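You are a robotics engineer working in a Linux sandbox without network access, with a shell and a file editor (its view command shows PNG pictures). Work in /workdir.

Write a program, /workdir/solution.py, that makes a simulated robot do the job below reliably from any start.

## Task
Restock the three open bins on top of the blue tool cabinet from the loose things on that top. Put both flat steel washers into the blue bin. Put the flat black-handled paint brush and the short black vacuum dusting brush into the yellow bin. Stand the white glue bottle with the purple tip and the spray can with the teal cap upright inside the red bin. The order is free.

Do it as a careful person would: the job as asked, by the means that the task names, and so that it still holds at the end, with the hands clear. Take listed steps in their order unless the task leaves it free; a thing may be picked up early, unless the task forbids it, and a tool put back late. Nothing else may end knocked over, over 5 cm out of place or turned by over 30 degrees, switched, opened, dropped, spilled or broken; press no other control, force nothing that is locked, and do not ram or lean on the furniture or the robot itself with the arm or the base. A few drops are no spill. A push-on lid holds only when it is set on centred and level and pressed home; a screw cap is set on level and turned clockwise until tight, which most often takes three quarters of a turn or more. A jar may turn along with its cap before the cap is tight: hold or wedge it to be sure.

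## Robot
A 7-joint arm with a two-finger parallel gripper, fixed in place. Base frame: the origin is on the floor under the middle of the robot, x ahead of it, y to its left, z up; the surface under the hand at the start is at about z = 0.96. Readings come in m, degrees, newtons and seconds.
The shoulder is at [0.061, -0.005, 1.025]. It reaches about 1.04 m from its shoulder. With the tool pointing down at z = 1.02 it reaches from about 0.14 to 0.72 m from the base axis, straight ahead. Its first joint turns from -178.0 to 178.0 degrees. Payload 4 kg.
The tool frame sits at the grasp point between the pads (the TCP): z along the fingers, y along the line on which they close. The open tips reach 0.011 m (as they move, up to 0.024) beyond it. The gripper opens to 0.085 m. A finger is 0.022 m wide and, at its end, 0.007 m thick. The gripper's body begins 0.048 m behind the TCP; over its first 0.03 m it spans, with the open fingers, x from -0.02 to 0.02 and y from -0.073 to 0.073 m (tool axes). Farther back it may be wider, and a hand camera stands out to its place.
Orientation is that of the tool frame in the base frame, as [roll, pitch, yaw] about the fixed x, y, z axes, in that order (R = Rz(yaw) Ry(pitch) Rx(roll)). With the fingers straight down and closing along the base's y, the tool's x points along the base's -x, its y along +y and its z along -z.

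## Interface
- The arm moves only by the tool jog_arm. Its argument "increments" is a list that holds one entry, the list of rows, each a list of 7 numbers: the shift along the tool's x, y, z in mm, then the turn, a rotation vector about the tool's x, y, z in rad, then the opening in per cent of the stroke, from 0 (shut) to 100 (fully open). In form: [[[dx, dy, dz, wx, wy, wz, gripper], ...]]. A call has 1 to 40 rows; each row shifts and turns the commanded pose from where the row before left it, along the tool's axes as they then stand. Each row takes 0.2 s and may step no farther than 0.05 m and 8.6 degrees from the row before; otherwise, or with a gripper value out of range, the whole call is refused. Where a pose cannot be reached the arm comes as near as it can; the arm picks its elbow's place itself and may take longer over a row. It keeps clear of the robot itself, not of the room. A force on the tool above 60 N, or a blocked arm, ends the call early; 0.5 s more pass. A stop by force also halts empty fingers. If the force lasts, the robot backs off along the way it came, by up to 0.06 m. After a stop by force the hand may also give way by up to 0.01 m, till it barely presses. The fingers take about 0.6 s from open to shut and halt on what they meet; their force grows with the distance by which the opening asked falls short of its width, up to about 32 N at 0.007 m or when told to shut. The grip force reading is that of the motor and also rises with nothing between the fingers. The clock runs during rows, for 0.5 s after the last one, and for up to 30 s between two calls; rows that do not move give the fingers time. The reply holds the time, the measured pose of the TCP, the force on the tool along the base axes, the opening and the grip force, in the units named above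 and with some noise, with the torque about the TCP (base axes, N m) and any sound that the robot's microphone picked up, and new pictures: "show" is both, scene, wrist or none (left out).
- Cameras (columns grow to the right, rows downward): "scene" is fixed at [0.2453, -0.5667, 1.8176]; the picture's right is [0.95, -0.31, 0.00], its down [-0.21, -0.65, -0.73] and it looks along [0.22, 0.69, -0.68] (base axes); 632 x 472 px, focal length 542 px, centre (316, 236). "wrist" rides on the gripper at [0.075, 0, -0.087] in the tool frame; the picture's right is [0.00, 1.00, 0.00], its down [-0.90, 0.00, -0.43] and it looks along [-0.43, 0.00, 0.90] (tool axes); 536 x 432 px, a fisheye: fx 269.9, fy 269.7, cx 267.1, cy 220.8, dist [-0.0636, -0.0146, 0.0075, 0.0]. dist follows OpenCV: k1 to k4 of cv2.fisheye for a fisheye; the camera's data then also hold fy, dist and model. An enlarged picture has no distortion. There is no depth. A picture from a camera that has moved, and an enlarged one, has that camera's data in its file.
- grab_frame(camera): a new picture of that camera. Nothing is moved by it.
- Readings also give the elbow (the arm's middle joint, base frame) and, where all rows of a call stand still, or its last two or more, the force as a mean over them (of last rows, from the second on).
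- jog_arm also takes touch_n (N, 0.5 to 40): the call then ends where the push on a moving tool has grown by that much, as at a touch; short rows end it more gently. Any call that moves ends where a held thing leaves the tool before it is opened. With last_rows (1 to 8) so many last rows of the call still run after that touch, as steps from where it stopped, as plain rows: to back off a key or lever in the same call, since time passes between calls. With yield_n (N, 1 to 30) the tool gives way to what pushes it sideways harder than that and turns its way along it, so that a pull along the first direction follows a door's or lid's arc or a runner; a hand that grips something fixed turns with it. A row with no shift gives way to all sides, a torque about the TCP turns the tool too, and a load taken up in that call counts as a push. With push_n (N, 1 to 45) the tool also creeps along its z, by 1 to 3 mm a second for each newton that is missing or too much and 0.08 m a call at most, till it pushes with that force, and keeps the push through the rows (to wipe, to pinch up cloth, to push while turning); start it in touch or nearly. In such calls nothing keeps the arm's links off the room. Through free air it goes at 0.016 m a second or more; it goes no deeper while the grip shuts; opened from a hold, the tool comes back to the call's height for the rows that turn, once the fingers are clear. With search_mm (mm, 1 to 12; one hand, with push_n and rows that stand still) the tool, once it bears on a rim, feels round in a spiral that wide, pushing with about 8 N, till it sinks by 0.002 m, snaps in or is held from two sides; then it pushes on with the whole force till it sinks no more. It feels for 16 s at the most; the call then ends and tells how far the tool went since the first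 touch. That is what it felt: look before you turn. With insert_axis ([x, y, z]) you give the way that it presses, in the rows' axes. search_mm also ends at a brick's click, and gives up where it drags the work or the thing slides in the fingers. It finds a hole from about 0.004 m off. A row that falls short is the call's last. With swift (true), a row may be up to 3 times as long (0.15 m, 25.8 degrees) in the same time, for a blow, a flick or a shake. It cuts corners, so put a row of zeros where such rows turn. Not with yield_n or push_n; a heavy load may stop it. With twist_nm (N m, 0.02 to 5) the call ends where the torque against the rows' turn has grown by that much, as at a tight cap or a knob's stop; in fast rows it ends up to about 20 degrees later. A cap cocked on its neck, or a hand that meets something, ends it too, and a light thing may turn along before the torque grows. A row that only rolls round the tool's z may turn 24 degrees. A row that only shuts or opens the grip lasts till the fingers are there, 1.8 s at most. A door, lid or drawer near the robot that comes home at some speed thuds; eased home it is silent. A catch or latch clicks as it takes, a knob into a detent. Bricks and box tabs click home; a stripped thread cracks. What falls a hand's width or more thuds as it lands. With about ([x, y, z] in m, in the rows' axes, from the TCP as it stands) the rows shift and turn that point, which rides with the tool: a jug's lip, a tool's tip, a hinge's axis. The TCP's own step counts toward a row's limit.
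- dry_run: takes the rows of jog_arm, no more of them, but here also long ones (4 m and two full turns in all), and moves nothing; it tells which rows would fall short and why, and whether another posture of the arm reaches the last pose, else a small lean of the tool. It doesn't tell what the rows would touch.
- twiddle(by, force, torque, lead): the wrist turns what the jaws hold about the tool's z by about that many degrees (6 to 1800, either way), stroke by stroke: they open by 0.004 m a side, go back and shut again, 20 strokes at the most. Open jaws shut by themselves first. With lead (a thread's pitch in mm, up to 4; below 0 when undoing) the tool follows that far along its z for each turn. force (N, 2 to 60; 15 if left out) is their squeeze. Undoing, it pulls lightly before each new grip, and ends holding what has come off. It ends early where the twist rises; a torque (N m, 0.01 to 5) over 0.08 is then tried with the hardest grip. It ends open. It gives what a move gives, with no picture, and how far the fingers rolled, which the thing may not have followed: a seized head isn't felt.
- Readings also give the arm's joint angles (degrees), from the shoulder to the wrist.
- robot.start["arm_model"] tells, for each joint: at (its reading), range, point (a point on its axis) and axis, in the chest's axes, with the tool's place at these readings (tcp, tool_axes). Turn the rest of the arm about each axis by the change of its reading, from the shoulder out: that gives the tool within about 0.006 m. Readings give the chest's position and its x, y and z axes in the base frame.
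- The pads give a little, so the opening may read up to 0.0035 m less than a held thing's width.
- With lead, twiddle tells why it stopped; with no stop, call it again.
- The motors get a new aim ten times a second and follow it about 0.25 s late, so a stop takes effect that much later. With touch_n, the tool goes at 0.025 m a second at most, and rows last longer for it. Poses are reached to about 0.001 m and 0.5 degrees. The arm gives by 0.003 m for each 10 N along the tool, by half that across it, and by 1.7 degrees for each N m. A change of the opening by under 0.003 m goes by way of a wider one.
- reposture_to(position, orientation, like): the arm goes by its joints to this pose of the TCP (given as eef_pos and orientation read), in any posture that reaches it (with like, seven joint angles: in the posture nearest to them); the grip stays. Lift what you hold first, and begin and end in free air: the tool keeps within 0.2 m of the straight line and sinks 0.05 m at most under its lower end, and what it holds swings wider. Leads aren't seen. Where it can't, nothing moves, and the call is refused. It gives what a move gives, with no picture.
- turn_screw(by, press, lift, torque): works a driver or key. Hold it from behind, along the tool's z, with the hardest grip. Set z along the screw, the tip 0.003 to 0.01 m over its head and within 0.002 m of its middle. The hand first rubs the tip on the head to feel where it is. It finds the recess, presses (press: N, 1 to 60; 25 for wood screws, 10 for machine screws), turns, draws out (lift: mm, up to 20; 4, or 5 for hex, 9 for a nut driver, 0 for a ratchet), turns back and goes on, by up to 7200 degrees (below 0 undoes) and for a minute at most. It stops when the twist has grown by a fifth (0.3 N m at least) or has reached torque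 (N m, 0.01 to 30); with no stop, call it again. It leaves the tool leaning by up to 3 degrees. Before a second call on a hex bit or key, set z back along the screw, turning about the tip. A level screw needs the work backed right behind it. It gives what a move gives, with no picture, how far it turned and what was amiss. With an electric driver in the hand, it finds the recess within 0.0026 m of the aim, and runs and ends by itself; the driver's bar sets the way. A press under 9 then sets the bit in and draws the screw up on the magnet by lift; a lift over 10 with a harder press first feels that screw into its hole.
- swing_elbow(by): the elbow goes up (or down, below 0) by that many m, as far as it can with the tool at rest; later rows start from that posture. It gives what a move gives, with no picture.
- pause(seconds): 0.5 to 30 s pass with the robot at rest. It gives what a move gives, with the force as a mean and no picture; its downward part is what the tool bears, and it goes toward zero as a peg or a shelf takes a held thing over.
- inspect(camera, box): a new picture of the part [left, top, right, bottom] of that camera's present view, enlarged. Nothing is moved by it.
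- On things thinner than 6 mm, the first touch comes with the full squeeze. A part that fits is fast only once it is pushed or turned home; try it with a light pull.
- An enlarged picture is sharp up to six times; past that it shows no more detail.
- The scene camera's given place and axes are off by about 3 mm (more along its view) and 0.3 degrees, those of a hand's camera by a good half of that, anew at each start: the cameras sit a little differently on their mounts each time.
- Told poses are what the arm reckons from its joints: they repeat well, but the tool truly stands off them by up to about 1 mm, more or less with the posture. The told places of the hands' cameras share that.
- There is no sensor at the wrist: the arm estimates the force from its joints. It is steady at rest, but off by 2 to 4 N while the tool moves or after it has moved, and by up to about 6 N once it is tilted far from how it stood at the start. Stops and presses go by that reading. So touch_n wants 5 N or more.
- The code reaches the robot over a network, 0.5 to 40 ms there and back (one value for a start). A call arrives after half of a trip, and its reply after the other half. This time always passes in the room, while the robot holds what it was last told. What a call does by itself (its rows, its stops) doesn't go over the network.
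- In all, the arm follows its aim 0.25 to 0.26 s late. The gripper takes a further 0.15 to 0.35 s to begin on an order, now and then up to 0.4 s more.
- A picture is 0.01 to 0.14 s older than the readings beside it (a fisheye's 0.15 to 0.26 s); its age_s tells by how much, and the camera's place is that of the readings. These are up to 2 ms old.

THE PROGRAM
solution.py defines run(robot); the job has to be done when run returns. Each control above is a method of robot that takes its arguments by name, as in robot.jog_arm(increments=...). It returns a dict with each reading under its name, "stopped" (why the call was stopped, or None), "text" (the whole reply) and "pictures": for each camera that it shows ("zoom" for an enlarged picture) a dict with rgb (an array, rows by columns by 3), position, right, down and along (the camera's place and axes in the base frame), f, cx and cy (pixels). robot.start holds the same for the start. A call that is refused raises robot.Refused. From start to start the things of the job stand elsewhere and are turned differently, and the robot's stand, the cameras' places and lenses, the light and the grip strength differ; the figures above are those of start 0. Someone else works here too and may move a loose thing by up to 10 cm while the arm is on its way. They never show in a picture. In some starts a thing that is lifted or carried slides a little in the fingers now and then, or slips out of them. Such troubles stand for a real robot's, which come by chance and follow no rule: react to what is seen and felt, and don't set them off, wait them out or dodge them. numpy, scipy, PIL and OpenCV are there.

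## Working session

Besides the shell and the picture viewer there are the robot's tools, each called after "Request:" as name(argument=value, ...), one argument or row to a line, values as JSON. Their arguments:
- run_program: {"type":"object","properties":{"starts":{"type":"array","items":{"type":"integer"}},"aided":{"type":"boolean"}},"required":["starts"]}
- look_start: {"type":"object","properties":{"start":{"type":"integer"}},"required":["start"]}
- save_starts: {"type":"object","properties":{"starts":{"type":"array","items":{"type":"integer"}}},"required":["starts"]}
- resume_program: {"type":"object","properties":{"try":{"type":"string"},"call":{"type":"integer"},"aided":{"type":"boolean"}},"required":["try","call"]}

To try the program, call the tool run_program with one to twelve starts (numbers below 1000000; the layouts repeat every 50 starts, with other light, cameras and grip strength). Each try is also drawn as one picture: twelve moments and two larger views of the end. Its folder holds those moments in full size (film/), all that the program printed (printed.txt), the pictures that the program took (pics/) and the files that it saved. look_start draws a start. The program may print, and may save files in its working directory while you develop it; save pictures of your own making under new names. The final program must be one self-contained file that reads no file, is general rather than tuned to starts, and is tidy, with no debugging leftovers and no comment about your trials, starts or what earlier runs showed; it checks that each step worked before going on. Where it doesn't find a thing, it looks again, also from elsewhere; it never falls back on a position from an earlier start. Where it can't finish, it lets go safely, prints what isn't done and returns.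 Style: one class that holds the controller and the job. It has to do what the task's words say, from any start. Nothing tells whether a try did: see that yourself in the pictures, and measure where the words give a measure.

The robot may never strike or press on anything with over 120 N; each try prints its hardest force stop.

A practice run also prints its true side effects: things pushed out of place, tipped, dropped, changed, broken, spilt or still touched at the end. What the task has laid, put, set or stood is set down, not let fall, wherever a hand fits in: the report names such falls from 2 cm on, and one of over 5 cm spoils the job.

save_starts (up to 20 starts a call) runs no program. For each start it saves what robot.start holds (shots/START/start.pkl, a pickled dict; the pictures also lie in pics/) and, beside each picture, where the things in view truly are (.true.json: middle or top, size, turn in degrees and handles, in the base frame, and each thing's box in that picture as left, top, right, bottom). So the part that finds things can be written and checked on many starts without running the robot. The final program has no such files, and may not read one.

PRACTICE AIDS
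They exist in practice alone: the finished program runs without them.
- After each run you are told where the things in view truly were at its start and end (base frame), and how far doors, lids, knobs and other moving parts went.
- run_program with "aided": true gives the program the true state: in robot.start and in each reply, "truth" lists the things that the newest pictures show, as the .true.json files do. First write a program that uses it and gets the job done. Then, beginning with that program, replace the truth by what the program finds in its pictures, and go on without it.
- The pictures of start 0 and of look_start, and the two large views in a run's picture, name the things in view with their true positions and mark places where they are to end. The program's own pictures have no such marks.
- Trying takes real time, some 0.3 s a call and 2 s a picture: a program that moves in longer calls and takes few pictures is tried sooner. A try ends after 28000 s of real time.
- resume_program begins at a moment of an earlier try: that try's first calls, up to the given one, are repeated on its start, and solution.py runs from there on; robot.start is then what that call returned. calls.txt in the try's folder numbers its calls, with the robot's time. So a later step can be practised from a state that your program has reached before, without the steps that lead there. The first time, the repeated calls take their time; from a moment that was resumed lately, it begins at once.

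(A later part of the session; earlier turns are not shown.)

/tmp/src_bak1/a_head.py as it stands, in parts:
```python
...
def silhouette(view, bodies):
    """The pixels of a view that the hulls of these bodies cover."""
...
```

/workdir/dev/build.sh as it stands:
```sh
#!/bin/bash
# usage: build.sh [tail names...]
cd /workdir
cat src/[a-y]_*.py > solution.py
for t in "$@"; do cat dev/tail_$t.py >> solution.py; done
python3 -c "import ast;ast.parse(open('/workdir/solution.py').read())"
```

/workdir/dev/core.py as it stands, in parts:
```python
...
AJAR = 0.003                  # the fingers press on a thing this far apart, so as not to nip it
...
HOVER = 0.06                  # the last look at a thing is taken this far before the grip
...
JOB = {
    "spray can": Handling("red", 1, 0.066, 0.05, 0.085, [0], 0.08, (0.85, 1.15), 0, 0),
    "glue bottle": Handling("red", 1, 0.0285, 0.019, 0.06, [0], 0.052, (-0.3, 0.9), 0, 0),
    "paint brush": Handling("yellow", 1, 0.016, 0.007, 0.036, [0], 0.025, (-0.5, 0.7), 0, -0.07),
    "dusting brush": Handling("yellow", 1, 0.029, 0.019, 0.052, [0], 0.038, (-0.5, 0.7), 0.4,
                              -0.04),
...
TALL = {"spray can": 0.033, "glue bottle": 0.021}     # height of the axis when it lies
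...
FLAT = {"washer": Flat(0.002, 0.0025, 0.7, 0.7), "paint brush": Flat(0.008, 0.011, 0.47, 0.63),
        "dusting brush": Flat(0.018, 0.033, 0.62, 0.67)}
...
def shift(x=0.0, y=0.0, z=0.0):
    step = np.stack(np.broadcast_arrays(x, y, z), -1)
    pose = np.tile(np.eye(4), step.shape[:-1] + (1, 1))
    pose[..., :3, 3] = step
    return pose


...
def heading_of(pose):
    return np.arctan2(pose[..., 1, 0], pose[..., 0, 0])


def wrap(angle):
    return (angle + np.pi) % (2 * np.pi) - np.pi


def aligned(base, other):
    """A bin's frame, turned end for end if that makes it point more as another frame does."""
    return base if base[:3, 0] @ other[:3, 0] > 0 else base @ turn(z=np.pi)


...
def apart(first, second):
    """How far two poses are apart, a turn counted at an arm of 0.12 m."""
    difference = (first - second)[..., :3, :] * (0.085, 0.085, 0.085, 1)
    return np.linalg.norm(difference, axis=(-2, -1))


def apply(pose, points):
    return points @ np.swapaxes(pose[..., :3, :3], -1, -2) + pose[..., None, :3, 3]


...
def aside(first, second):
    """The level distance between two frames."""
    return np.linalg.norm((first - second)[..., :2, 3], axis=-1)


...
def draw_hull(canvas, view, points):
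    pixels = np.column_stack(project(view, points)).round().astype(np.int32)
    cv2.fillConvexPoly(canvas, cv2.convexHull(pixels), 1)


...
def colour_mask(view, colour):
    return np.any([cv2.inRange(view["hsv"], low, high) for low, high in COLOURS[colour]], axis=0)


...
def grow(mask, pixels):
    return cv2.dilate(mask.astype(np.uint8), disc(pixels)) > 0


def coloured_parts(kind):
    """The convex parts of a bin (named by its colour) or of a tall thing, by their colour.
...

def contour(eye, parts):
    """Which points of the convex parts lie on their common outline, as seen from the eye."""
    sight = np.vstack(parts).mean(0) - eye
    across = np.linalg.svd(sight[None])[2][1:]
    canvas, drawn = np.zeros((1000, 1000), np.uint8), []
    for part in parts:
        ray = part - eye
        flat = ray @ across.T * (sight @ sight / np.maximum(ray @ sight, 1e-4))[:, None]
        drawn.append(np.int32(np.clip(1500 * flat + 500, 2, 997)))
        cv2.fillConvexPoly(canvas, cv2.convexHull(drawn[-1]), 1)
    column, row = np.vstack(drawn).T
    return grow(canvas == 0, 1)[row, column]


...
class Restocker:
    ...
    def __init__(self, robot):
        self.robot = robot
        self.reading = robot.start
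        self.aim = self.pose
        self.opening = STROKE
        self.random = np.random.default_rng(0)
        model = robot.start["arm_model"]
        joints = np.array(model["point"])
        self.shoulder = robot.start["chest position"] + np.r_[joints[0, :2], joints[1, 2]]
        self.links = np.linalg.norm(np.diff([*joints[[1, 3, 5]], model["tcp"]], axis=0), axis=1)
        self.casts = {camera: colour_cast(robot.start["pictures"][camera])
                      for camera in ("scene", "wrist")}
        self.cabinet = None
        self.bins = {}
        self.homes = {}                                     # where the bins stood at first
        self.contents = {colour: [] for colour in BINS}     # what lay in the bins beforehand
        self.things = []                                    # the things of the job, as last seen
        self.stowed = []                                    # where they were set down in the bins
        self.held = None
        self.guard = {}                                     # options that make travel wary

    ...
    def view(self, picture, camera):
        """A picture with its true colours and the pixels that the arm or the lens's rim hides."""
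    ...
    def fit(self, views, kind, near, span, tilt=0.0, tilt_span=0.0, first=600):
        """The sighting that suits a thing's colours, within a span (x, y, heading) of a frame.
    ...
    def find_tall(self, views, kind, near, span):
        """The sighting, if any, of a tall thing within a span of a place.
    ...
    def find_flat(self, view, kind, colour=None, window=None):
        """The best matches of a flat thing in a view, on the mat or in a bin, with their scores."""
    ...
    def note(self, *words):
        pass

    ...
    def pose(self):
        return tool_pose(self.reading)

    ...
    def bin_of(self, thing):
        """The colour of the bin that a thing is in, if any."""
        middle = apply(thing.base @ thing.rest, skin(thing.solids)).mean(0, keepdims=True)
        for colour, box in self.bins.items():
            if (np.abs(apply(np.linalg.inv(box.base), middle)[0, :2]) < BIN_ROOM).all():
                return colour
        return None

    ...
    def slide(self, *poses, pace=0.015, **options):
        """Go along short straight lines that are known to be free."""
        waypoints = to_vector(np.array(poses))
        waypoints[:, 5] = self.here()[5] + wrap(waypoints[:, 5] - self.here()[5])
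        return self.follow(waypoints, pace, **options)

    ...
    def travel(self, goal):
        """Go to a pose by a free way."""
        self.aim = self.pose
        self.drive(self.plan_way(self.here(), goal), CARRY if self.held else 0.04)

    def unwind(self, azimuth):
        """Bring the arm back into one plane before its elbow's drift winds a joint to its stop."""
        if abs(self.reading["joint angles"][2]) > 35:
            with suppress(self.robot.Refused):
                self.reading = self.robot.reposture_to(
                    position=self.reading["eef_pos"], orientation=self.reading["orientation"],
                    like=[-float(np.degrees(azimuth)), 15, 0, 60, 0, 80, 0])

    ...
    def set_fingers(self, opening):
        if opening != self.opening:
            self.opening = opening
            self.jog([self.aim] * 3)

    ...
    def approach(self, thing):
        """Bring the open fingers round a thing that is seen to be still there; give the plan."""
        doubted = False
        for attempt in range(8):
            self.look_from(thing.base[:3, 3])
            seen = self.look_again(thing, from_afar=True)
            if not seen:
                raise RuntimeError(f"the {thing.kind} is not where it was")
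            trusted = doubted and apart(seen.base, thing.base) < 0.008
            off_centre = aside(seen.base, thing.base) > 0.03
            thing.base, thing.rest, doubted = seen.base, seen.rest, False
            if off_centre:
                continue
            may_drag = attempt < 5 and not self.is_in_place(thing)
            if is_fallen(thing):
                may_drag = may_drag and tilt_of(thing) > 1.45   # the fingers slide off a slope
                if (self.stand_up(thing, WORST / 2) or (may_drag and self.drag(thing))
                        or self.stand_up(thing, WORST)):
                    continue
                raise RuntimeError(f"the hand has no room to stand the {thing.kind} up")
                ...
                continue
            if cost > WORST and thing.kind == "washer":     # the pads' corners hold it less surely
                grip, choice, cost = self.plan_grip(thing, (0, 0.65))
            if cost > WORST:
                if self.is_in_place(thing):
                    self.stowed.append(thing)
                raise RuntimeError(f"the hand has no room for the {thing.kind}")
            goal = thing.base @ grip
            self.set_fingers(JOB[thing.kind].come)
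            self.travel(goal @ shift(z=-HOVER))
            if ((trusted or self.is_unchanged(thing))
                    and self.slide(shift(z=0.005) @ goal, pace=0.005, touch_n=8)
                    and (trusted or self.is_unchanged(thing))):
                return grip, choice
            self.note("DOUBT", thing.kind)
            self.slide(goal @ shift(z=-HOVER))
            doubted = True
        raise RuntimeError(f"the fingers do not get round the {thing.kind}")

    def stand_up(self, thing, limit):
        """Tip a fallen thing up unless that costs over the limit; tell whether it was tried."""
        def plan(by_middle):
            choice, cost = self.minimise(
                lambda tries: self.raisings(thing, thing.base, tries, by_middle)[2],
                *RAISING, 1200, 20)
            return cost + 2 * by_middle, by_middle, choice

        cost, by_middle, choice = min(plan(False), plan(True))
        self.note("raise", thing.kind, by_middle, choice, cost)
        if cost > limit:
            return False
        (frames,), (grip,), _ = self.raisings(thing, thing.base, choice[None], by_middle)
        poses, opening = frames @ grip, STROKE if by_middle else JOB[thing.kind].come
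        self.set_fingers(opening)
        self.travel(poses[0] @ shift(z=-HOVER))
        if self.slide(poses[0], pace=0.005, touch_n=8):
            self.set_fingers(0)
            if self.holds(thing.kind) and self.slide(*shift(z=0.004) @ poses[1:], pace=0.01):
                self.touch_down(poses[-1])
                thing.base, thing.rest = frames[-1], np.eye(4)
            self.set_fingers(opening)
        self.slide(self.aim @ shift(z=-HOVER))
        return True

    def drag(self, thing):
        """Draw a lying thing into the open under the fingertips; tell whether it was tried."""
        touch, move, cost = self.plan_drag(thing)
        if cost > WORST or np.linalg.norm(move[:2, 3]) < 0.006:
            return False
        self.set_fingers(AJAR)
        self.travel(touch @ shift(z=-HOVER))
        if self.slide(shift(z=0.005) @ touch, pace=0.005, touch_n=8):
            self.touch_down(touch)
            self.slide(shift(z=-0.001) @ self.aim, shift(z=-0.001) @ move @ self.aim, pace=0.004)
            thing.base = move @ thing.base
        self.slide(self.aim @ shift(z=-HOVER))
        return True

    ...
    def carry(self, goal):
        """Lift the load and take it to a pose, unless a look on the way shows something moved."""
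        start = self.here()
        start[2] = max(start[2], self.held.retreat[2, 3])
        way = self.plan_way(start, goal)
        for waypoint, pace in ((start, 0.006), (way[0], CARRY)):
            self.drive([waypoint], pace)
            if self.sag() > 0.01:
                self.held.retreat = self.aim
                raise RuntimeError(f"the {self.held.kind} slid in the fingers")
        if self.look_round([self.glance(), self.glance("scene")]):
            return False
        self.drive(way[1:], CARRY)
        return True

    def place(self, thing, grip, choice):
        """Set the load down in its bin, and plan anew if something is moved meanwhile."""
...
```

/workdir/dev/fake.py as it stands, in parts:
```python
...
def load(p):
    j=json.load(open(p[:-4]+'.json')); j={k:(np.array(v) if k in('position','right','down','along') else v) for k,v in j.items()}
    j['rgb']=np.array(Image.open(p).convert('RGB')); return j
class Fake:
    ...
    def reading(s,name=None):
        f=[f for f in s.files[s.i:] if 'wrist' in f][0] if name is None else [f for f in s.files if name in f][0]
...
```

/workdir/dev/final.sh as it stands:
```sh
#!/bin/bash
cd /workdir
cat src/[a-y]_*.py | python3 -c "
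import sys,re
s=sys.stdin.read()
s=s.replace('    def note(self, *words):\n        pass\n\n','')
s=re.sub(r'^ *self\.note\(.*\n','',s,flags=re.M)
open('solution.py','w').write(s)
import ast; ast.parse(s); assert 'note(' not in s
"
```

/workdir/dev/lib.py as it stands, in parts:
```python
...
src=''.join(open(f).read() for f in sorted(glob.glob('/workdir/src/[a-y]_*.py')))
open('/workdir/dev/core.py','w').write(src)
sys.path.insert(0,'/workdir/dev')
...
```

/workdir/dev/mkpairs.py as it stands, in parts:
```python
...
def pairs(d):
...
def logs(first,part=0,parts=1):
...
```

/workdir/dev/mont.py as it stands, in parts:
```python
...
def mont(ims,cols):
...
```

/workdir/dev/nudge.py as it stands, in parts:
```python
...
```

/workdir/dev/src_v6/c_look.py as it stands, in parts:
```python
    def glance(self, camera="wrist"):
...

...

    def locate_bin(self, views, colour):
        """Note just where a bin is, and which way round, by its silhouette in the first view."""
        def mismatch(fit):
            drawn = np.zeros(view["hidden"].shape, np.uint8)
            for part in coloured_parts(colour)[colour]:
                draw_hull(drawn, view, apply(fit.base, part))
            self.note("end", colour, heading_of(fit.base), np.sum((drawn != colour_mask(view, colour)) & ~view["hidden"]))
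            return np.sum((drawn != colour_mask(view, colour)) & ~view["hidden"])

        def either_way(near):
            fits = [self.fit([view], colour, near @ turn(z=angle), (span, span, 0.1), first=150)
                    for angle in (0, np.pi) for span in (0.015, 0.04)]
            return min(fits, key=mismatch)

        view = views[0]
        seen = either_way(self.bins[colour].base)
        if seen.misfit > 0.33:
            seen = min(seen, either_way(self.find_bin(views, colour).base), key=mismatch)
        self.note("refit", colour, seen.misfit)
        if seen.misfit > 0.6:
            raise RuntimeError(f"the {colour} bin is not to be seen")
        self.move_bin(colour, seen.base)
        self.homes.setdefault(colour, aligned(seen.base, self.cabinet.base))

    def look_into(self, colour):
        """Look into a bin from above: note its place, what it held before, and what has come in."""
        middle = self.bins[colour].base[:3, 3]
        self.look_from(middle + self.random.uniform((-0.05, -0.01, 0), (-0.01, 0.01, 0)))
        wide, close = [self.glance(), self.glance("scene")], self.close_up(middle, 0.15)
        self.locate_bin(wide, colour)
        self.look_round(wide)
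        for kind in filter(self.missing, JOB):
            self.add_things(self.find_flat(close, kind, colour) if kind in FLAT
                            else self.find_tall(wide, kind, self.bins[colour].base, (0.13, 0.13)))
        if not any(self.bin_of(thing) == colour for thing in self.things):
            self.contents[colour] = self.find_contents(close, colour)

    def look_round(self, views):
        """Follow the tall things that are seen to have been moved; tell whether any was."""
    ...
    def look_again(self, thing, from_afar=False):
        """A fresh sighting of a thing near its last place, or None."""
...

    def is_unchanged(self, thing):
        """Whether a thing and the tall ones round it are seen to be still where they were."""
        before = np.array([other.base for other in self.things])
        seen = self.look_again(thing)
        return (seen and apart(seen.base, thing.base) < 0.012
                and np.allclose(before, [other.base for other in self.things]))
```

```bash
cd /workdir/dev && cat > tdoubt.py <<'E'
from mkpairs import *
rng=np.random.default_rng(0); rows=[]; p=int(sys.argv[1])
for d in logs((40,41,47,49,52,73),p,2):
    for i,mode,R,views in pairs(d):
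        if mode!='hover' or not R.things: continue
        tip=R.pose@shift(z=0.04); w=R.reading['gripper_width']
        c=[t for t in R.things if abs(JOB[t.kind].come-w)<0.0012 and aside(t.base,tip)<0.16]
        if not c: continue
        th=min(c,key=lambda t:aside(t.base,tip))
        if th.kind in TALL: found=R.find_tall(views,th.kind,th.base,(0.13,0.13))
        else: found=R.find_flat(views[0],th.kind,R.bin_of(th),(th.base,0.16))
        s=min(found[:JOB[th.kind].count],default=None,key=lambda o:aside(o.base,th.base))
        rows.append((d[14:],i,th.kind,round(R.pose[2,3],3),round(float(aside(th.base,tip)),3),None if s is None else (round(1000*aside(s.base,th.base)),round(np.degrees(abs(wrap(heading_of(s.base)-heading_of(th.base))))) if 'brush' in th.kind else 0,round(float(getattr(s,'score',getattr(s,'misfit',0))),2))))
pickle.dump(rows,open(f'/tmp/db{p}.pkl','wb'))
E
time (python3 tdoubt.py 0 & python3 tdoubt.py 1; wait); python3 - <<'E'
import pickle,numpy as np,collections
rows=sum((pickle.load(open(f'/tmp/db{p}.pkl','rb')) for p in (0,1)),[])
C=collections.Counter()
for r in rows:
    s=r[-1]; k='none' if s is None else 'ok' if np.hypot(s[0],s[1]*2.1)<12 else 'near' if s[0]<20 else 'far'
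    C[r[2],k]+=1
    if k in('far',): print(r)
print(sorted(C.items()))
E
```

```text
[(('dusting brush', 'near'), 3), (('dusting brush', 'none'), 1), (('dusting brush', 'ok'), 78), (('glue bottle', 'ok'), 123), (('paint brush', 'near'), 1), (('paint brush', 'none'), 22), (('paint brush', 'ok'), 69), (('spray can', 'ok'), 100), (('washer', 'none'), 8), (('washer', 'ok'), 222)]
real	1m28.055s
user	2m37.863s
sys	0m5.638s
```

```bash
cd /workdir/dev && cat > tdoubt2.py <<'E'
from mkpairs import *
import core
for k in FLAT: FLAT[k]=FLAT[k]._replace(on_mat=0.05,in_bin=0.05)
rng=np.random.default_rng(0); rows=[]; p=int(sys.argv[1])
for d in logs((40,41,47,49,52,73),p,2):
    for i,mode,R,views in pairs(d):
        if mode!='hover' or not R.things: continue
        tip=R.pose@shift(z=0.04); w=R.reading['gripper_width']
        c=[t for t in R.things if abs(JOB[t.kind].come-w)<0.0012 and aside(t.base,tip)<0.16]
        if not c: continue
        th=min(c,key=lambda t:aside(t.base,tip))
        if th.kind in TALL: continue
        found=R.find_flat(views[0],th.kind,R.bin_of(th),(th.base,0.16))
        true=max([f.score for f in found if aside(f.base,th.base)<0.012],default=0)
        false=max([f.score for f in found if all(aside(f.base,t.base)>0.02 for t in c)],default=0)
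        rows.append((d[14:],i,th.kind,round(R.pose[2,3],3),round(float(true),2),round(float(false),2),R.bin_of(th),views[0]['rgb'][::2,::2].copy()))
pickle.dump(rows,open(f'/tmp/dc{p}.pkl','wb'))
E
time (python3 tdoubt2.py 0 & python3 tdoubt2.py 1; wait); python3 - <<'E'
import pickle,numpy as np,collections,cv2,sys
sys.path.insert(0,'/workdir/dev')
from mont import mont
rows=sum((pickle.load(open(f'/tmp/dc{p}.pkl','rb')) for p in (0,1)),[])
ims=[]
for k,th in(('paint brush',.47),('washer',.7),('dusting brush',.62)):
  for hi in(1,0):
    A=[r for r in rows if r[2]==k and (r[3]>1.02)==hi]
    print(k,hi,len(A),'low true',sorted(r[4] for r in A if r[4]<th),'false',np.percentile([r[5] for r in A],[50,90,100]).round(2))
    for r in [r for r in A if r[4]<th][:7]:
        im=r[-1][...,::-1].copy(); cv2.putText(im,f"{r[0][9:]} {r[4]}",(3,15),0,.5,(0,0,255),1); ims.append(im)
cv2.imwrite('/tmp/a.png',mont(ims,6))
E
```

```text
Traceback (most recent call last):
  File "/workdir/dev/tdoubt2.py", line 3, in <module>
    for k in FLAT: FLAT[k]=FLAT[k]._replace(on_mat=0.05,in_bin=0.05)
             ^^^^
NameError: name 'FLAT' is not defined

real	0m55.369s
user	0m53.762s
sys	0m2.961s
Traceback (most recent call last):
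  File "<stdin>", line 4, in <module>
  File "<stdin>", line 4, in <genexpr>
FileNotFoundError: [Errno 2] No such file or directory: '/tmp/dc1.pkl'
```

View /tmp/a.png

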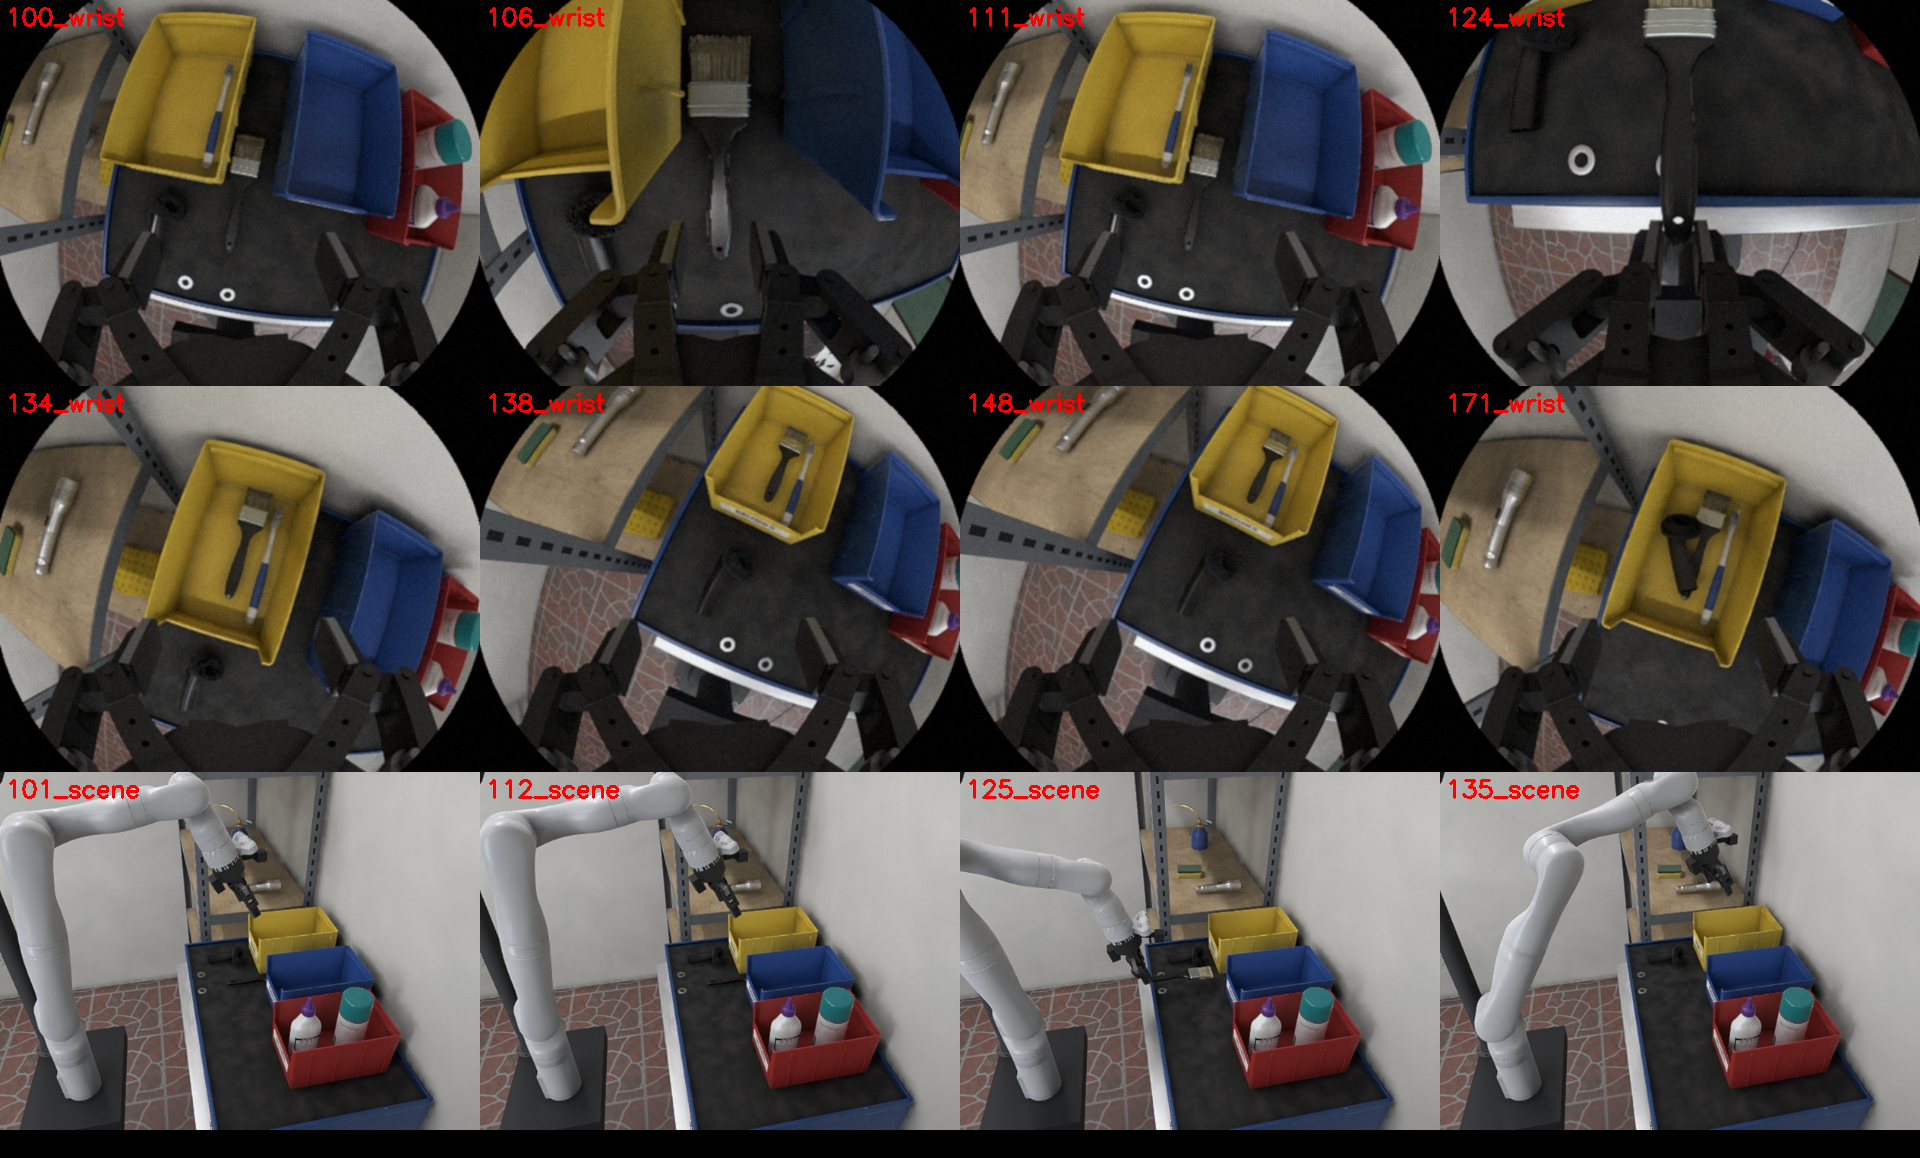

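```bash
cd /workdir/dev && python3 tdoubt2.py 1; cat > /tmp/show.py <<'E'
import pickle,numpy as np,collections,cv2,sys
sys.path.insert(0,'/workdir/dev')
from mont import mont
rows=sum((pickle.load(open(f'/tmp/dc{p}.pkl','rb')) for p in (0,1)),[])
ims=[]
for k,th in(('paint brush',.47),('washer',.7),('dusting brush',.62)):
  for hi in(1,0):
    A=[r for r in rows if r[2]==k and (r[3]>1.02)==hi]
    print(k,hi,len(A),'low true',sorted((r[4],r[5]) for r in A if r[4]<th),'false',np.percentile([r[5] for r in A],[50,90,100]).round(2))
    for r in [r for r in A if r[4]<th][:6]:
        im=r[-1][...,::-1].copy(); cv2.putText(im,f"{r[0][9:]} {r[4]}",(3,15),0,.5,(0,0,255),1); ims.append(im)
cv2.imwrite('/tmp/b.png',mont(ims,6))
E
python3 /tmp/show.py
```

```text
paint brush 1 49 low true [(0.3, 0.25), (0.38, 0.27), (0.39, 0.26), (0.39, 0.27), (0.44, 0.35)] false [0.47 0.57 0.59]
paint brush 0 43 low true [(0.0, 0.28), (0.0, 0.31), (0.0, 0.33), (0.0, 0.34), (0.2, 0.19), (0.3, 0.28), (0.3, 0.29), (0.31, 0.24), (0.32, 0.25), (0.33, 0.32), (0.34, 0.23), (0.42, 0.32), (0.44, 0.32), (0.45, 0.34), (0.46, 0.33)] false [0.38 0.57 0.58]
washer 1 117 low true [(0.0, 0.17), (0.0, 0.17), (0.0, 0.17), (0.34, 0.2)] false [0.   0.24 0.67]
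washer 0 113 low true [(0.0, 0.14), (0.0, 0.15), (0.0, 0.17), (0.23, 0.22)] false [0.18 0.22 0.27]
dusting brush 1 42 low true [(0.56, 0.46)] false [0.57 0.63 0.65]
dusting brush 0 40 low true [(0.0, 0.57)] false [0.56 0.65 0.69]
```

View /tmp/b.png

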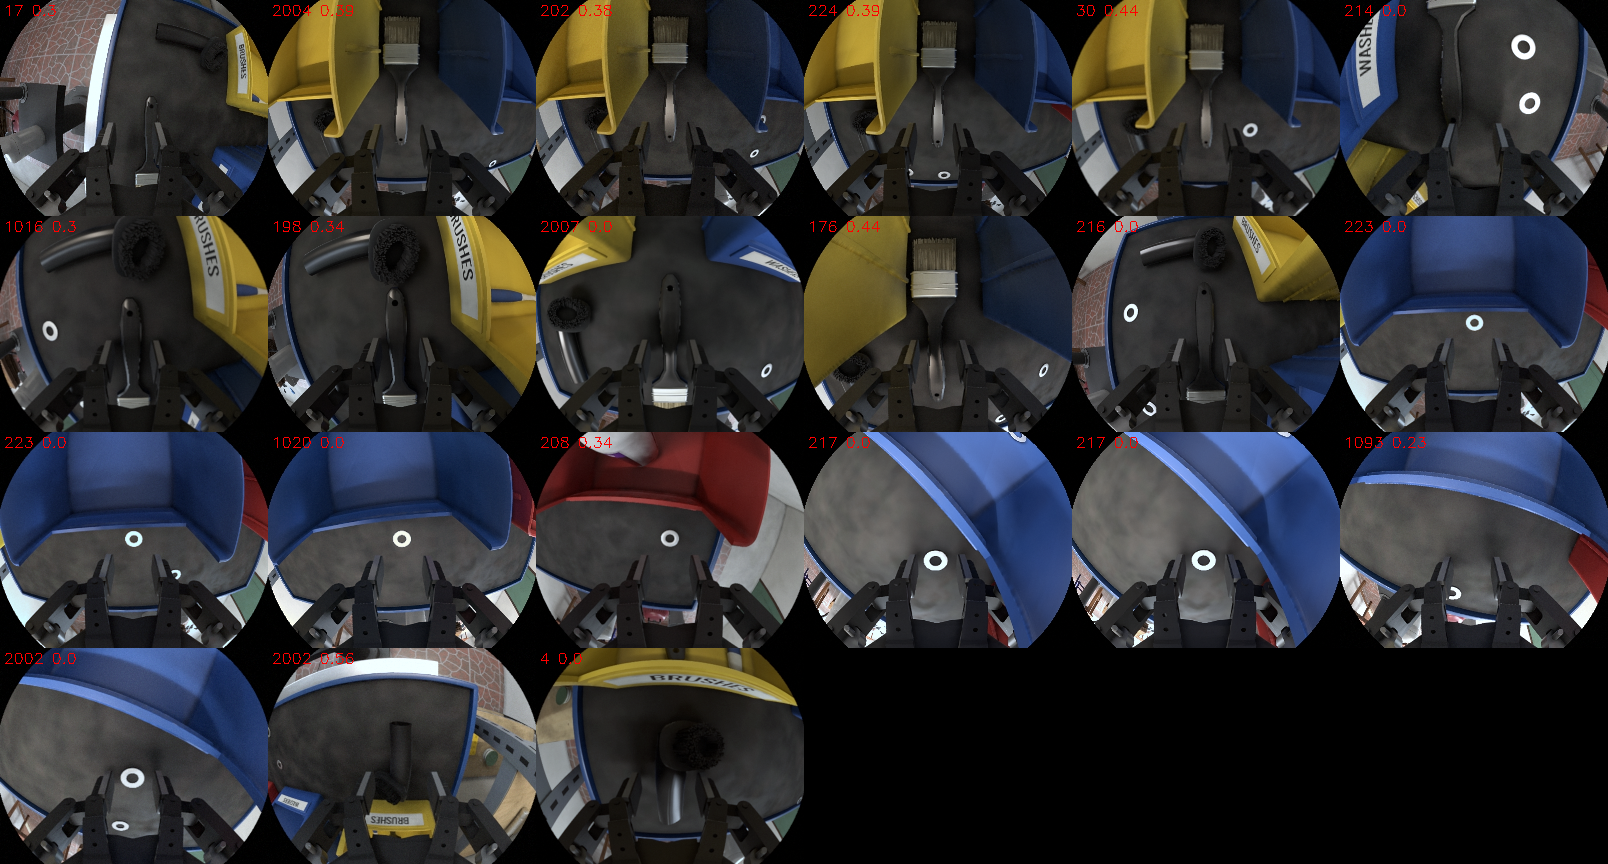

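```bash
cd /workdir/dev && sed -i "s#^open('/workdir/dev/core.py','w').write(src)#if open('/workdir/dev/core.py').read()!=src: open('/workdir/dev/core.py','w').write(src)#" lib.py && cat > tbinmove2.py <<'E'
from mkpairs import *
rows=[]; p=int(sys.argv[1])
def sil(view,c,base):
    drawn=np.zeros(view['hidden'].shape,np.uint8)
    for part in coloured_parts(c)[c]: draw_hull(drawn,view,apply(base,part))
    return drawn>0
for d in logs((34,35,40,41,47,49,52,53,61,62,73),p,2):
    ref={}
    for i,mode,R,views in pairs(d):
        v=views[1]
        for c,b in R.bins.items():
            if c in ref:
                rows.append((d[14:],i,mode,c,round(1000*float(apart(aligned(b.base,ref[c][0]),ref[c][0]))),int((ref[c][1]&colour_mask(v,c)&~v['hidden']).sum()),int(ref[c][1].sum()),ref[c][2]))
            if mode=='far' and R.pose[2,3]>1.15 and np.linalg.norm(views[0]['position'][:2]-b.base[:2,3]+(0.03,0))<0.035:
                s=sil(v,c,b.base); ref[c]=(b.base,grow(s,25)&~grow(s|colour_mask(v,c)|v['hidden'],3),int(s.sum()))
pickle.dump(rows,open(f'/tmp/bn{p}.pkl','wb'))
E
time (python3 tbinmove2.py 0 & python3 tbinmove2.py 1; wait); cat > /tmp/show.py <<'E'
import pickle,numpy as np
rows=sum((pickle.load(open(f'/tmp/bn{p}.pkl','rb')) for p in (0,1)),[])
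print(len({r[0] for r in rows}),len(rows),'ring',np.percentile([r[6] for r in rows],[0,10,50,100]),'area',np.percentile([r[7] for r in rows],[0,10,50,100]))
for c in('red','blue','yellow'):
    a=sorted([r for r in rows if r[3]==c and r[4]<10],key=lambda r:-r[5]); print(c,len(a),np.percentile([r[5] for r in a],[50,90,99,99.9,100])); [print('   ',r) for r in a[:3]]
seen=set()
for r in rows:
    if r[4]>=12 and (r[0],r[3],r[4]) not in seen: seen.add((r[0],r[3],r[4])); print(r)
E
python3 /tmp/show.py
```

```text
65 7464 ring [ 5885.  8716. 10005. 13905.] area [ 6294.  8121. 12007. 24415.]
red 2533 [ 0.     0.     1.    14.468 48.   ]
    ('053_start2001', 236, 'far', 'red', 7, 48, 11679, 16462)
    ('073_start2053', 57, 'far', 'red', 0, 21, 12603, 16572)
    ('052_start2004', 119, 'carry', 'red', 0, 15, 10451, 11112)
blue 2456 [  0.      0.     37.     76.905 112.   ]
    ('049_start2002', 162, 'far', 'blue', 0, 112, 10032, 11248)
    ('053_start2001', 200, 'far', 'blue', 0, 101, 10176, 11218)
    ('053_start2001', 204, 'far', 'blue', 0, 81, 10176, 11218)
yellow 2406 [   0.    0.    0.    5. 2433.]
    ('035_start194', 354, 'far', 'yellow', 0, 2433, 11065, 17048)
    ('035_start170', 580, 'far', 'yellow', 0, 1282, 9977, 10391)
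    ('040_start214', 263, 'far', 'yellow', 0, 5, 9023, 8255)
('035_start170', 192, 'far', 'red', 17, 119, 12675, 18791)
('035_start170', 216, 'far', 'blue', 140, 1951, 10836, 14296)
('035_start170', 601, 'far', 'yellow', 191, 1276, 9977, 10391)
('035_start199', 210, 'far', 'blue', 126, 1653, 10224, 12224)
('053_start2000', 205, 'far', 'red', 50, 1939, 10246, 14562)
('061_start2035', 118, 'far', 'red', 12, 89, 9527, 11133)
('061_start2035', 241, 'far', 'blue', 14, 0, 8865, 9642)
('034_start198', 424, 'far', 'blue', 130, 1894, 9519, 10155)
('034_start198', 424, 'far', 'yellow', 39, 47, 9177, 8694)
('034_start198', 446, 'far', 'blue', 124, 780, 9519, 10155)
('034_start198', 446, 'far', 'yellow', 37, 42, 9177, 8694)
('035_start194', 215, 'far', 'blue', 144, 2719, 10633, 15017)
('035_start194', 358, 'far', 'yellow', 83, 2430, 11065, 17048)
('035_start194', 365, 'far', 'yellow', 82, 2336, 11065, 17048)
('035_start194', 396, 'far', 'yellow', 171, 2247, 11065, 17048)
('052_start2007', 70, 'far', 'red', 57, 864, 10720, 10736)
('053_start198', 205, 'far', 'red', 60, 1229, 9630, 12007)
('053_start2001', 200, 'far', 'red', 56, 1910, 11679, 16462)
('062_start2035', 67, 'far', 'red', 14, 148, 9610, 11076)
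real	0m58.195s
user	1m46.239s
sys	0m5.855s
```

```bash
cd /workdir && cat > /tmp/ed7.py <<'E'
import glob
F={f:open(f).read() for f in sorted(glob.glob('/workdir/src/*.py'))}
def rep(a,b):
    hits=[f for f in F if a in F[f]]
    assert len(hits)==1 and F[hits[0]].count(a)==1,(a,hits)
    F[hits[0]]=F[hits[0]].replace(a,b)
rep('''def contour(eye, parts):''','''def silhouette(view, colour, base):
    """The pixels that a bin at a place covers."""
    drawn = np.zeros(view["hidden"].shape, np.uint8)
    for part in coloured_parts(colour)[colour]:
        draw_hull(drawn, view, apply(base, part))
    return drawn > 0


def contour(eye, parts):''')
rep('''        self.homes = {}                                     # where the bins stood at first
''','''        self.homes = {}                                     # where the bins belong
        self.verges = {}                                    # the fixed camera's pixels round them
''')
a=F['/workdir/src/c_look.py']; i=a.index('    def locate_bin'); j=a.index('        def either_way')
rep(a[i:j],'''    def locate_bin(self, views, colour):
        """Note just where a bin is, and which way round, by its silhouette in the hand's view."""
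        def mismatch(fit):
            wrong = silhouette(view, colour, fit.base) != colour_mask(view, colour)
            return np.sum(wrong & ~view["hidden"])

''')
rep('''        view = views[0]
        seen = either_way''','''        view, scene = views
        seen = either_way''')
rep('''        self.homes.setdefault(colour, aligned(seen.base, self.cabinet.base))
''','''        self.homes.setdefault(colour, aligned(seen.base, self.cabinet.base))
        shape = silhouette(scene, colour, seen.base)
        taken = shape | colour_mask(scene, colour) | scene["hidden"]
        self.verges[colour] = grow(shape, 25) & ~grow(taken, 3)

    def check_bins(self):
        """Stop if a bin's colour has spread beside it: someone has given it a new place."""
        scene = self.glance("scene")
        for colour, verge in self.verges.items():
            self.note("verge", colour, np.sum(verge & colour_mask(scene, colour) & ~scene["hidden"]), verge.sum())
            if np.sum(verge & colour_mask(scene, colour) & ~scene["hidden"]) > 300:
                self.homes.pop(colour, None)
                raise RuntimeError(f"the {colour} bin has been moved")
''')
a=F['/workdir/src/c_look.py']; i=a.index('    def is_unchanged'); j=a.index('for other in self.things]))',i)+len('for other in self.things]))\n')
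rep(a[i:j],'''    def is_unchanged(self, thing, doubts):
        """Whether a thing and the tall ones round it are seen to be still where they were.

        From close by it may be half hidden, so less is asked after doubts that proved wrong.
        """
        before = np.array([other.base for other in self.things])
        seen = self.look_again(thing)
        if not np.allclose(before, [other.base for other in self.things]):
            return doubts > 1
        if doubts:
            return doubts > 1 or not seen or aside(seen.base, thing.base) < 0.02
        return seen and apart(seen.base, thing.base) < 0.012
''')
rep('''        doubted = False
        for attempt in range(8):''','''        doubts = 0
        for attempt in range(9):''')
rep('''            trusted = doubted and apart(seen.base, thing.base) < 0.008
''','''            doubts = doubts if apart(seen.base, thing.base) < 0.008 else 0
''')
rep('''            thing.base, thing.rest, doubted = seen.base, seen.rest, False
''','''            thing.base, thing.rest = seen.base, seen.rest
''')
rep('''            self.set_fingers(JOB[thing.kind].come)
            self.travel(goal @ shift(z=-HOVER))
            if ((trusted or self.is_unchanged(thing))
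                    and self.slide(shift(z=0.005) @ goal, pace=0.005, touch_n=8)
                    and (trusted or self.is_unchanged(thing))):
''','''            self.hover(goal, JOB[thing.kind].come)
            if (self.is_unchanged(thing, doubts)
                    and self.slide(shift(z=0.005) @ goal, pace=0.005, touch_n=8)
                    and self.is_unchanged(thing, doubts)):
''')
rep('''            doubted = True
''','''            doubts += 1
''')
rep('''        self.set_fingers(opening)
        self.travel(poses[0] @ shift(z=-HOVER))
''','''        self.hover(poses[0], opening)
''')
rep('''        self.set_fingers(AJAR)
        self.travel(touch @ shift(z=-HOVER))
''','''        self.hover(touch, AJAR)
''')
rep('''        self.set_fingers(opening)
        self.travel(way[0] @ shift(z=-HOVER))
''','''        self.hover(way[0], opening)
''')
rep('''    def unwind(self, azimuth):''','''    def hover(self, goal, opening):
        """Bring the fingers, so far open, to a little before a pose."""
        self.set_fingers(opening)
        self.travel(goal @ shift(z=-HOVER))
        self.check_bins()

    def unwind(self, azimuth):''')
rep('''        if self.look_round([self.glance(), self.glance("scene")]):
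''','''        self.check_bins()
        if self.look_round([self.glance(), self.glance("scene")]):
''')
for f,s in F.items(): open(f,'w').write(s)
E
python3 /tmp/ed7.py && cd dev && python3 -c "import lib" && cat > tbinmove3.py <<'E'
from mkpairs import *
rng=np.random.default_rng(0); p=int(sys.argv[1]); E=[]
for d in logs((47,49,52,73),p,2):
    n=0
    for i,mode,R,views in pairs(d):
        for c,b in R.bins.items():
            if mode=='far' and R.pose[2,3]>1.15 and np.linalg.norm(views[0]['position'][:2]-b.base[:2,3]+(0.03,0))<0.11 and rng.random()<0.5:
                true=b.base.copy(); a=rng.uniform(0,6.3) if rng.random()<0.5 else heading_of(true)+np.pi*rng.integers(2); r=rng.uniform(0.05,0.1)
                b.base=shift(r*np.cos(a),r*np.sin(a))@true
                try: R.locate_bin(views,c); e=1000*apart(b.base,true)
                except RuntimeError: e=999
                b.base=true; E.append(e)
                if e>8: print(d[14:],i,c,round(r,3),round(e),flush=True)
print(len(E),np.percentile(E,[50,90,100]))
E
time (python3 tbinmove3.py 0 & python3 tbinmove3.py 1; wait)
```

```text
047_start1038 47 red 0.084 999
047_start1034 47 red 0.084 999
047_start1093 49 red 0.073 999
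047_start1067 47 red 0.065 999
047_start30 26 blue 0.097 247
047_start30 72 red 0.097 63
047_start30 82 red 0.096 43
047_start30 139 yellow 0.098 247
047_start30 194 red 0.094 47
047_start17 46 red 0.096 999
047_start30 254 blue 0.088 243
047_start17 210 blue 0.081 243
049_start2002 145 yellow 0.092 246
047_start4 91 red 0.078 999
049_start2004 73 red 0.089 33
052_start208 116 yellow 0.093 241
073_start182 173 blue 0.076 242
073_start2053 85 red 0.071 242
80 [  2.16727331   4.36108509 999.        ]
86 [  1.83370232  54.96790355 999.        ]
real	1m0.465s
user	1m51.233s
sys	0m5.739s
```

```bash
cd /workdir && sed -i 's/for span in (0.015, 0.04)\]/for span in (0.015, 0.04, 0.11)]/' src/c_look.py && cd dev && python3 -c "import lib" && sed -i "s/if mode=='far' and R.pose/if mode=='far' and R.reading['gripper_width']>0.08 and R.pose/; s/r=rng.uniform(0.05,0.1)/r=rng.uniform(0.05,0.1)*float(sys.argv[2])/; s/rng.random()<0.5:/True:/" tbinmove3.py && for m in 1 0; do time (python3 tbinmove3.py 0 $m & python3 tbinmove3.py 1 $m; wait); done
```

```text
150 [1.854564   3.36539893 5.13572407]
163 [1.60030344 2.93113904 4.7973222 ]
150 [1.83743118 3.43810046 5.12612677]
163 [1.59929336 2.85120662 4.33717331]
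real	0m57.729s
user	1m42.378s
sys	0m4.465s

real	0m48.934s
user	1m31.746s
sys	0m3.164s
```

```bash
cd /workdir && dev/build.sh log
```

```text
(no output)
```

Request:
run_program(
  starts=[2074,2075,2062,2071],
  aided=true,
)

```text
start 2074: the program ran to its end; ended at 557 s after 371 calls; force stops 0; side effects: none; picture: runs/082_start2074/film.png
truly, at the start (base frame, m): washer middle [0.423, 0.159, 0.961], turned 139.0 degrees; parts bin middle [0.707, -0.02, 1.022], turned -90.0 degrees; washer middle [0.417, 0.087, 0.961], turned -11.0 degrees; black-handled paint brush middle [0.581, 0.1, 0.966], turned -90.0 degrees; parts bin middle [0.707, 0.2, 1.022], turned -90.0 degrees; black dusting brush attachment middle [0.508, 0.202, 0.979], turned -87.0 degrees; glue bottle middle [0.474, 0.022, 1.047], turned -104.0 degrees; contact cleaner can middle [0.469, -0.307, 1.041], turned 112.0 degrees
truly, at the end (base frame, m): washer middle [0.652, -0.024, 0.965], turned 77.0 degrees; parts bin middle [0.707, -0.02, 1.022], turned -90.0 degrees; washer middle [0.734, -0.006, 0.965], turned 128.0 degrees; black-handled paint brush middle [0.696, 0.233, 0.97], turned -86.0 degrees; parts bin middle [0.707, 0.2, 1.022], turned -90.0 degrees; black dusting brush attachment middle [0.684, 0.217, 0.993], turned -57.0 degrees; glue bottle middle [0.622, -0.183, 1.051], turned -91.0 degrees; contact cleaner can middle [0.723, -0.193, 1.045], turned 105.0 degrees; lid middle [0.723, -0.193, 1.117], turned 105.0 degrees; parts bin middle [0.677, -0.197, 1.022], turned -90.0 degrees; top tool cabinet drawer middle [0.508, -0.02, 0.841], slid to 0.0 (shut 0.0, open 0.375)
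truly, parts that move: top tool cabinet drawer slides from 0 (shut) to 375 (open) mm: 0 at the start, 0 to 0 on the way, 0 at the end
Looking again: the glue bottle slipped out of the fingers.
Looking again: the washer slipped out of the fingers.
Looking again: the washer slipped out of the fingers.
Looking again: the arm did not get where it was sent.

start 2075: the program ran to its end; ended at 426 s after 263 calls; force stops 0; side effects: none; picture: runs/082_start2075/film.png
truly, at the start (base frame, m): washer middle [0.516, 0.21, 0.961], turned 146.0 degrees; parts bin middle [0.757, 0.03, 1.022], turned -90.0 degrees; washer middle [0.613, 0.065, 0.961], turned 174.0 degrees; black-handled paint brush middle [0.631, 0.15, 0.966], turned -90.0 degrees; parts bin middle [0.757, 0.25, 1.022], turned -90.0 degrees; black dusting brush attachment middle [0.558, 0.252, 0.979], turned -87.0 degrees; glue bottle middle [0.526, -0.172, 1.047], turned 171.0 degrees; parts bin top [0.725, -0.2, 0.964], turned -75.0 degrees; contact cleaner can middle [0.482, -0.262, 1.041], turned 4.0 degrees; lid middle [0.482, -0.262, 1.113], turned 4.0 degrees
truly, at the end (base frame, m): washer middle [0.705, 0.03, 0.965], turned -104.0 degrees; parts bin middle [0.757, 0.03, 1.022], turned -90.0 degrees; washer middle [0.783, 0.039, 0.965], turned -146.0 degrees; black-handled paint brush middle [0.743, 0.25, 0.97], turned -90.0 degrees; parts bin middle [0.757, 0.25, 1.022], turned -90.0 degrees; black dusting brush attachment middle [0.738, 0.269, 0.995], turned -50.0 degrees; glue bottle middle [0.667, -0.201, 1.051], turned -146.0 degrees; parts bin top [0.725, -0.2, 0.964], turned -75.0 degrees; contact cleaner can middle [0.773, -0.195, 1.045], turned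 1.0 degrees; lid middle [0.773, -0.195, 1.117], turned 1.0 degrees; parts bin middle [0.725, -0.2, 1.022], turned -75.0 degrees; top tool cabinet drawer middle [0.558, 0.03, 0.841], slid to 0.0 (shut 0.0, open 0.375)
truly, parts that move: top tool cabinet drawer slides from 0 (shut) to 375 (open) mm: 0 at the start, 0 to 0 on the way, 0 at the end; second tool cabinet drawer slides from 0 (shut) to 375 (open) mm: 0 at the start, 0 to 0 on the way, 0 at the end; third tool cabinet drawer slides from 0 (shut) to 375 (open) mm: 0 at the start, 0 to 0 on the way, 0 at the end

start 2062: the program ran to its end; ended at 415 s after 265 calls; force stops 0; side effects: none; picture: runs/082_start2062/film.png
truly, at the start (base frame, m): washer middle [0.54, -0.038, 0.961], turned -173.0 degrees; parts bin middle [0.707, 0.08, 1.022], turned -90.0 degrees; washer middle [0.435, 0.167, 0.961], turned 160.0 degrees; black-handled paint brush middle [0.535, 0.145, 0.966], turned 174.0 degrees; parts bin middle [0.707, 0.3, 1.022], turned -90.0 degrees; black dusting brush attachment middle [0.508, 0.302, 0.979], turned -87.0 degrees; glue bottle middle [0.438, -0.061, 1.047], turned -87.0 degrees; parts bin top [0.707, -0.14, 0.964], turned -90.0 degrees; contact cleaner can middle [0.463, -0.205, 1.041], turned 87.0 degrees; lid middle [0.463, -0.205, 1.113], turned 87.0 degrees; parts bin middle [0.707, -0.14, 1.022], turned -90.0 degrees
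truly, at the end (base frame, m): washer middle [0.734, 0.057, 0.965], turned 45.0 degrees; parts bin middle [0.707, 0.08, 1.022], turned -90.0 degrees; washer middle [0.65, 0.079, 0.965], turned 137.0 degrees; black-handled paint brush middle [0.716, 0.301, 0.97], turned -92.0 degrees; parts bin middle [0.707, 0.3, 1.022], turned -90.0 degrees; black dusting brush attachment middle [0.735, 0.319, 0.994], turned -54.0 degrees; glue bottle middle [0.65, -0.125, 1.051], turned -94.0 degrees; contact cleaner can middle [0.755, -0.141, 1.045], turned 92.0 degrees; lid middle [0.755, -0.141, 1.117], turned 92.0 degrees; top tool cabinet drawer middle [0.508, 0.08, 0.841], slid to 0.0 (shut 0.0, open 0.375); toothbrush middle [0.705, 0.258, 0.972], turned 0.0 degrees; parts bin middle [0.707, -0.14, 1.022], turned -90.0 degrees
truly, parts that move: top tool cabinet drawer slides from 0 (shut) to 375 (open) mm: 0 at the start, 0 to 0 on the way, 0 at the end
Looking again: the washer slipped out of the fingers.

start 2071: the program ran to its end; ended at 699 s after 447 calls; force stops 0; side effects: none; picture: runs/082_start2071/film.png
truly, at the start (base frame, m): washer middle [0.491, 0.168, 0.961], turned 51.0 degrees; parts bin middle [0.644, 0.007, 1.022], turned -95.0 degrees; washer middle [0.548, -0.165, 0.961], turned 53.0 degrees; black-handled paint brush middle [0.685, 0.129, 0.966], turned -89.0 degrees; parts bin middle [0.707, 0.25, 1.022], turned -90.0 degrees; black dusting brush attachment middle [0.508, 0.252, 0.979], turned -87.0 degrees; glue bottle middle [0.438, 0.052, 1.047], turned 83.0 degrees; contact cleaner can middle [0.488, -0.239, 1.041], turned -179.0 degrees
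truly, at the end (base frame, m): washer middle [0.673, 0.03, 0.965], turned 55.0 degrees; parts bin middle [0.644, 0.007, 1.022], turned -95.0 degrees; washer middle [0.592, 0.02, 0.965], turned -40.0 degrees; black-handled paint brush middle [0.697, 0.258, 0.97], turned -68.0 degrees; parts bin middle [0.707, 0.25, 1.022], turned -90.0 degrees; black dusting brush attachment middle [0.699, 0.252, 0.994], turned -49.0 degrees; glue bottle middle [0.651, -0.175, 1.051], turned 87.0 degrees; contact cleaner can middle [0.754, -0.196, 1.045], turned 152.0 degrees; lid middle [0.754, -0.196, 1.117], turned 152.0 degrees; top tool cabinet drawer middle [0.508, 0.03, 0.841], slid to 0.0 (shut 0.0, open 0.375); toothbrush middle [0.705, 0.208, 0.972], turned 0.0 degrees; parts bin middle [0.707, -0.19, 1.022], turned -90.0 degrees
truly, parts that move: top tool cabinet drawer slides from 0 (shut) to 375 (open) mm: 0 at the start, 0 to 0 on the way, 0 at the end; second tool cabinet drawer slides from 0 (shut) to 375 (open) mm: 0 at the start, 0 to 0 on the way, 0 at the end; third tool cabinet drawer slides from 0 (shut) to 375 (open) mm: 0 at the start, 0 to 0 on the way, 0 at the end
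Looking again: the paint brush slipped out of the fingers.
Looking again: the washer slipped out of the fingers.
Looking again: the washer slipped out of the fingers.
```

```bash
cd /workdir && dev/final.sh && for d in runs/082_*; do echo == $d; grep "DOUBT\|TROUBLE\|MOVED\|straighten" $d/notes.txt; grep verge $d/notes.txt | awk '{print $4}' | sort -n | tail -3 | tr '\n' ' '; echo; python3 dev/nudge.py $(basename $d); done
```

```text
== runs/082_start2062
    [82] TROUBLE the washer slipped out of the fingers
7 7 7 
== runs/082_start2071
    [75] TROUBLE the paint brush slipped out of the fingers
    [112] DOUBT dusting brush
    [145] TROUBLE the washer slipped out of the fingers
    [164] DOUBT washer
    [173] TROUBLE the washer slipped out of the fingers
0 4 8 
== runs/082_start2074
    [41] TROUBLE the glue bottle slipped out of the fingers
    [114] TROUBLE the washer slipped out of the fingers
    [127] TROUBLE the washer slipped out of the fingers
    [127] TROUBLE the arm did not get where it was sent
0 0 2 
== runs/082_start2075
    [48] DOUBT paint brush
    [92] DOUBT washer
    [95] DOUBT washer
0 0 0 
```

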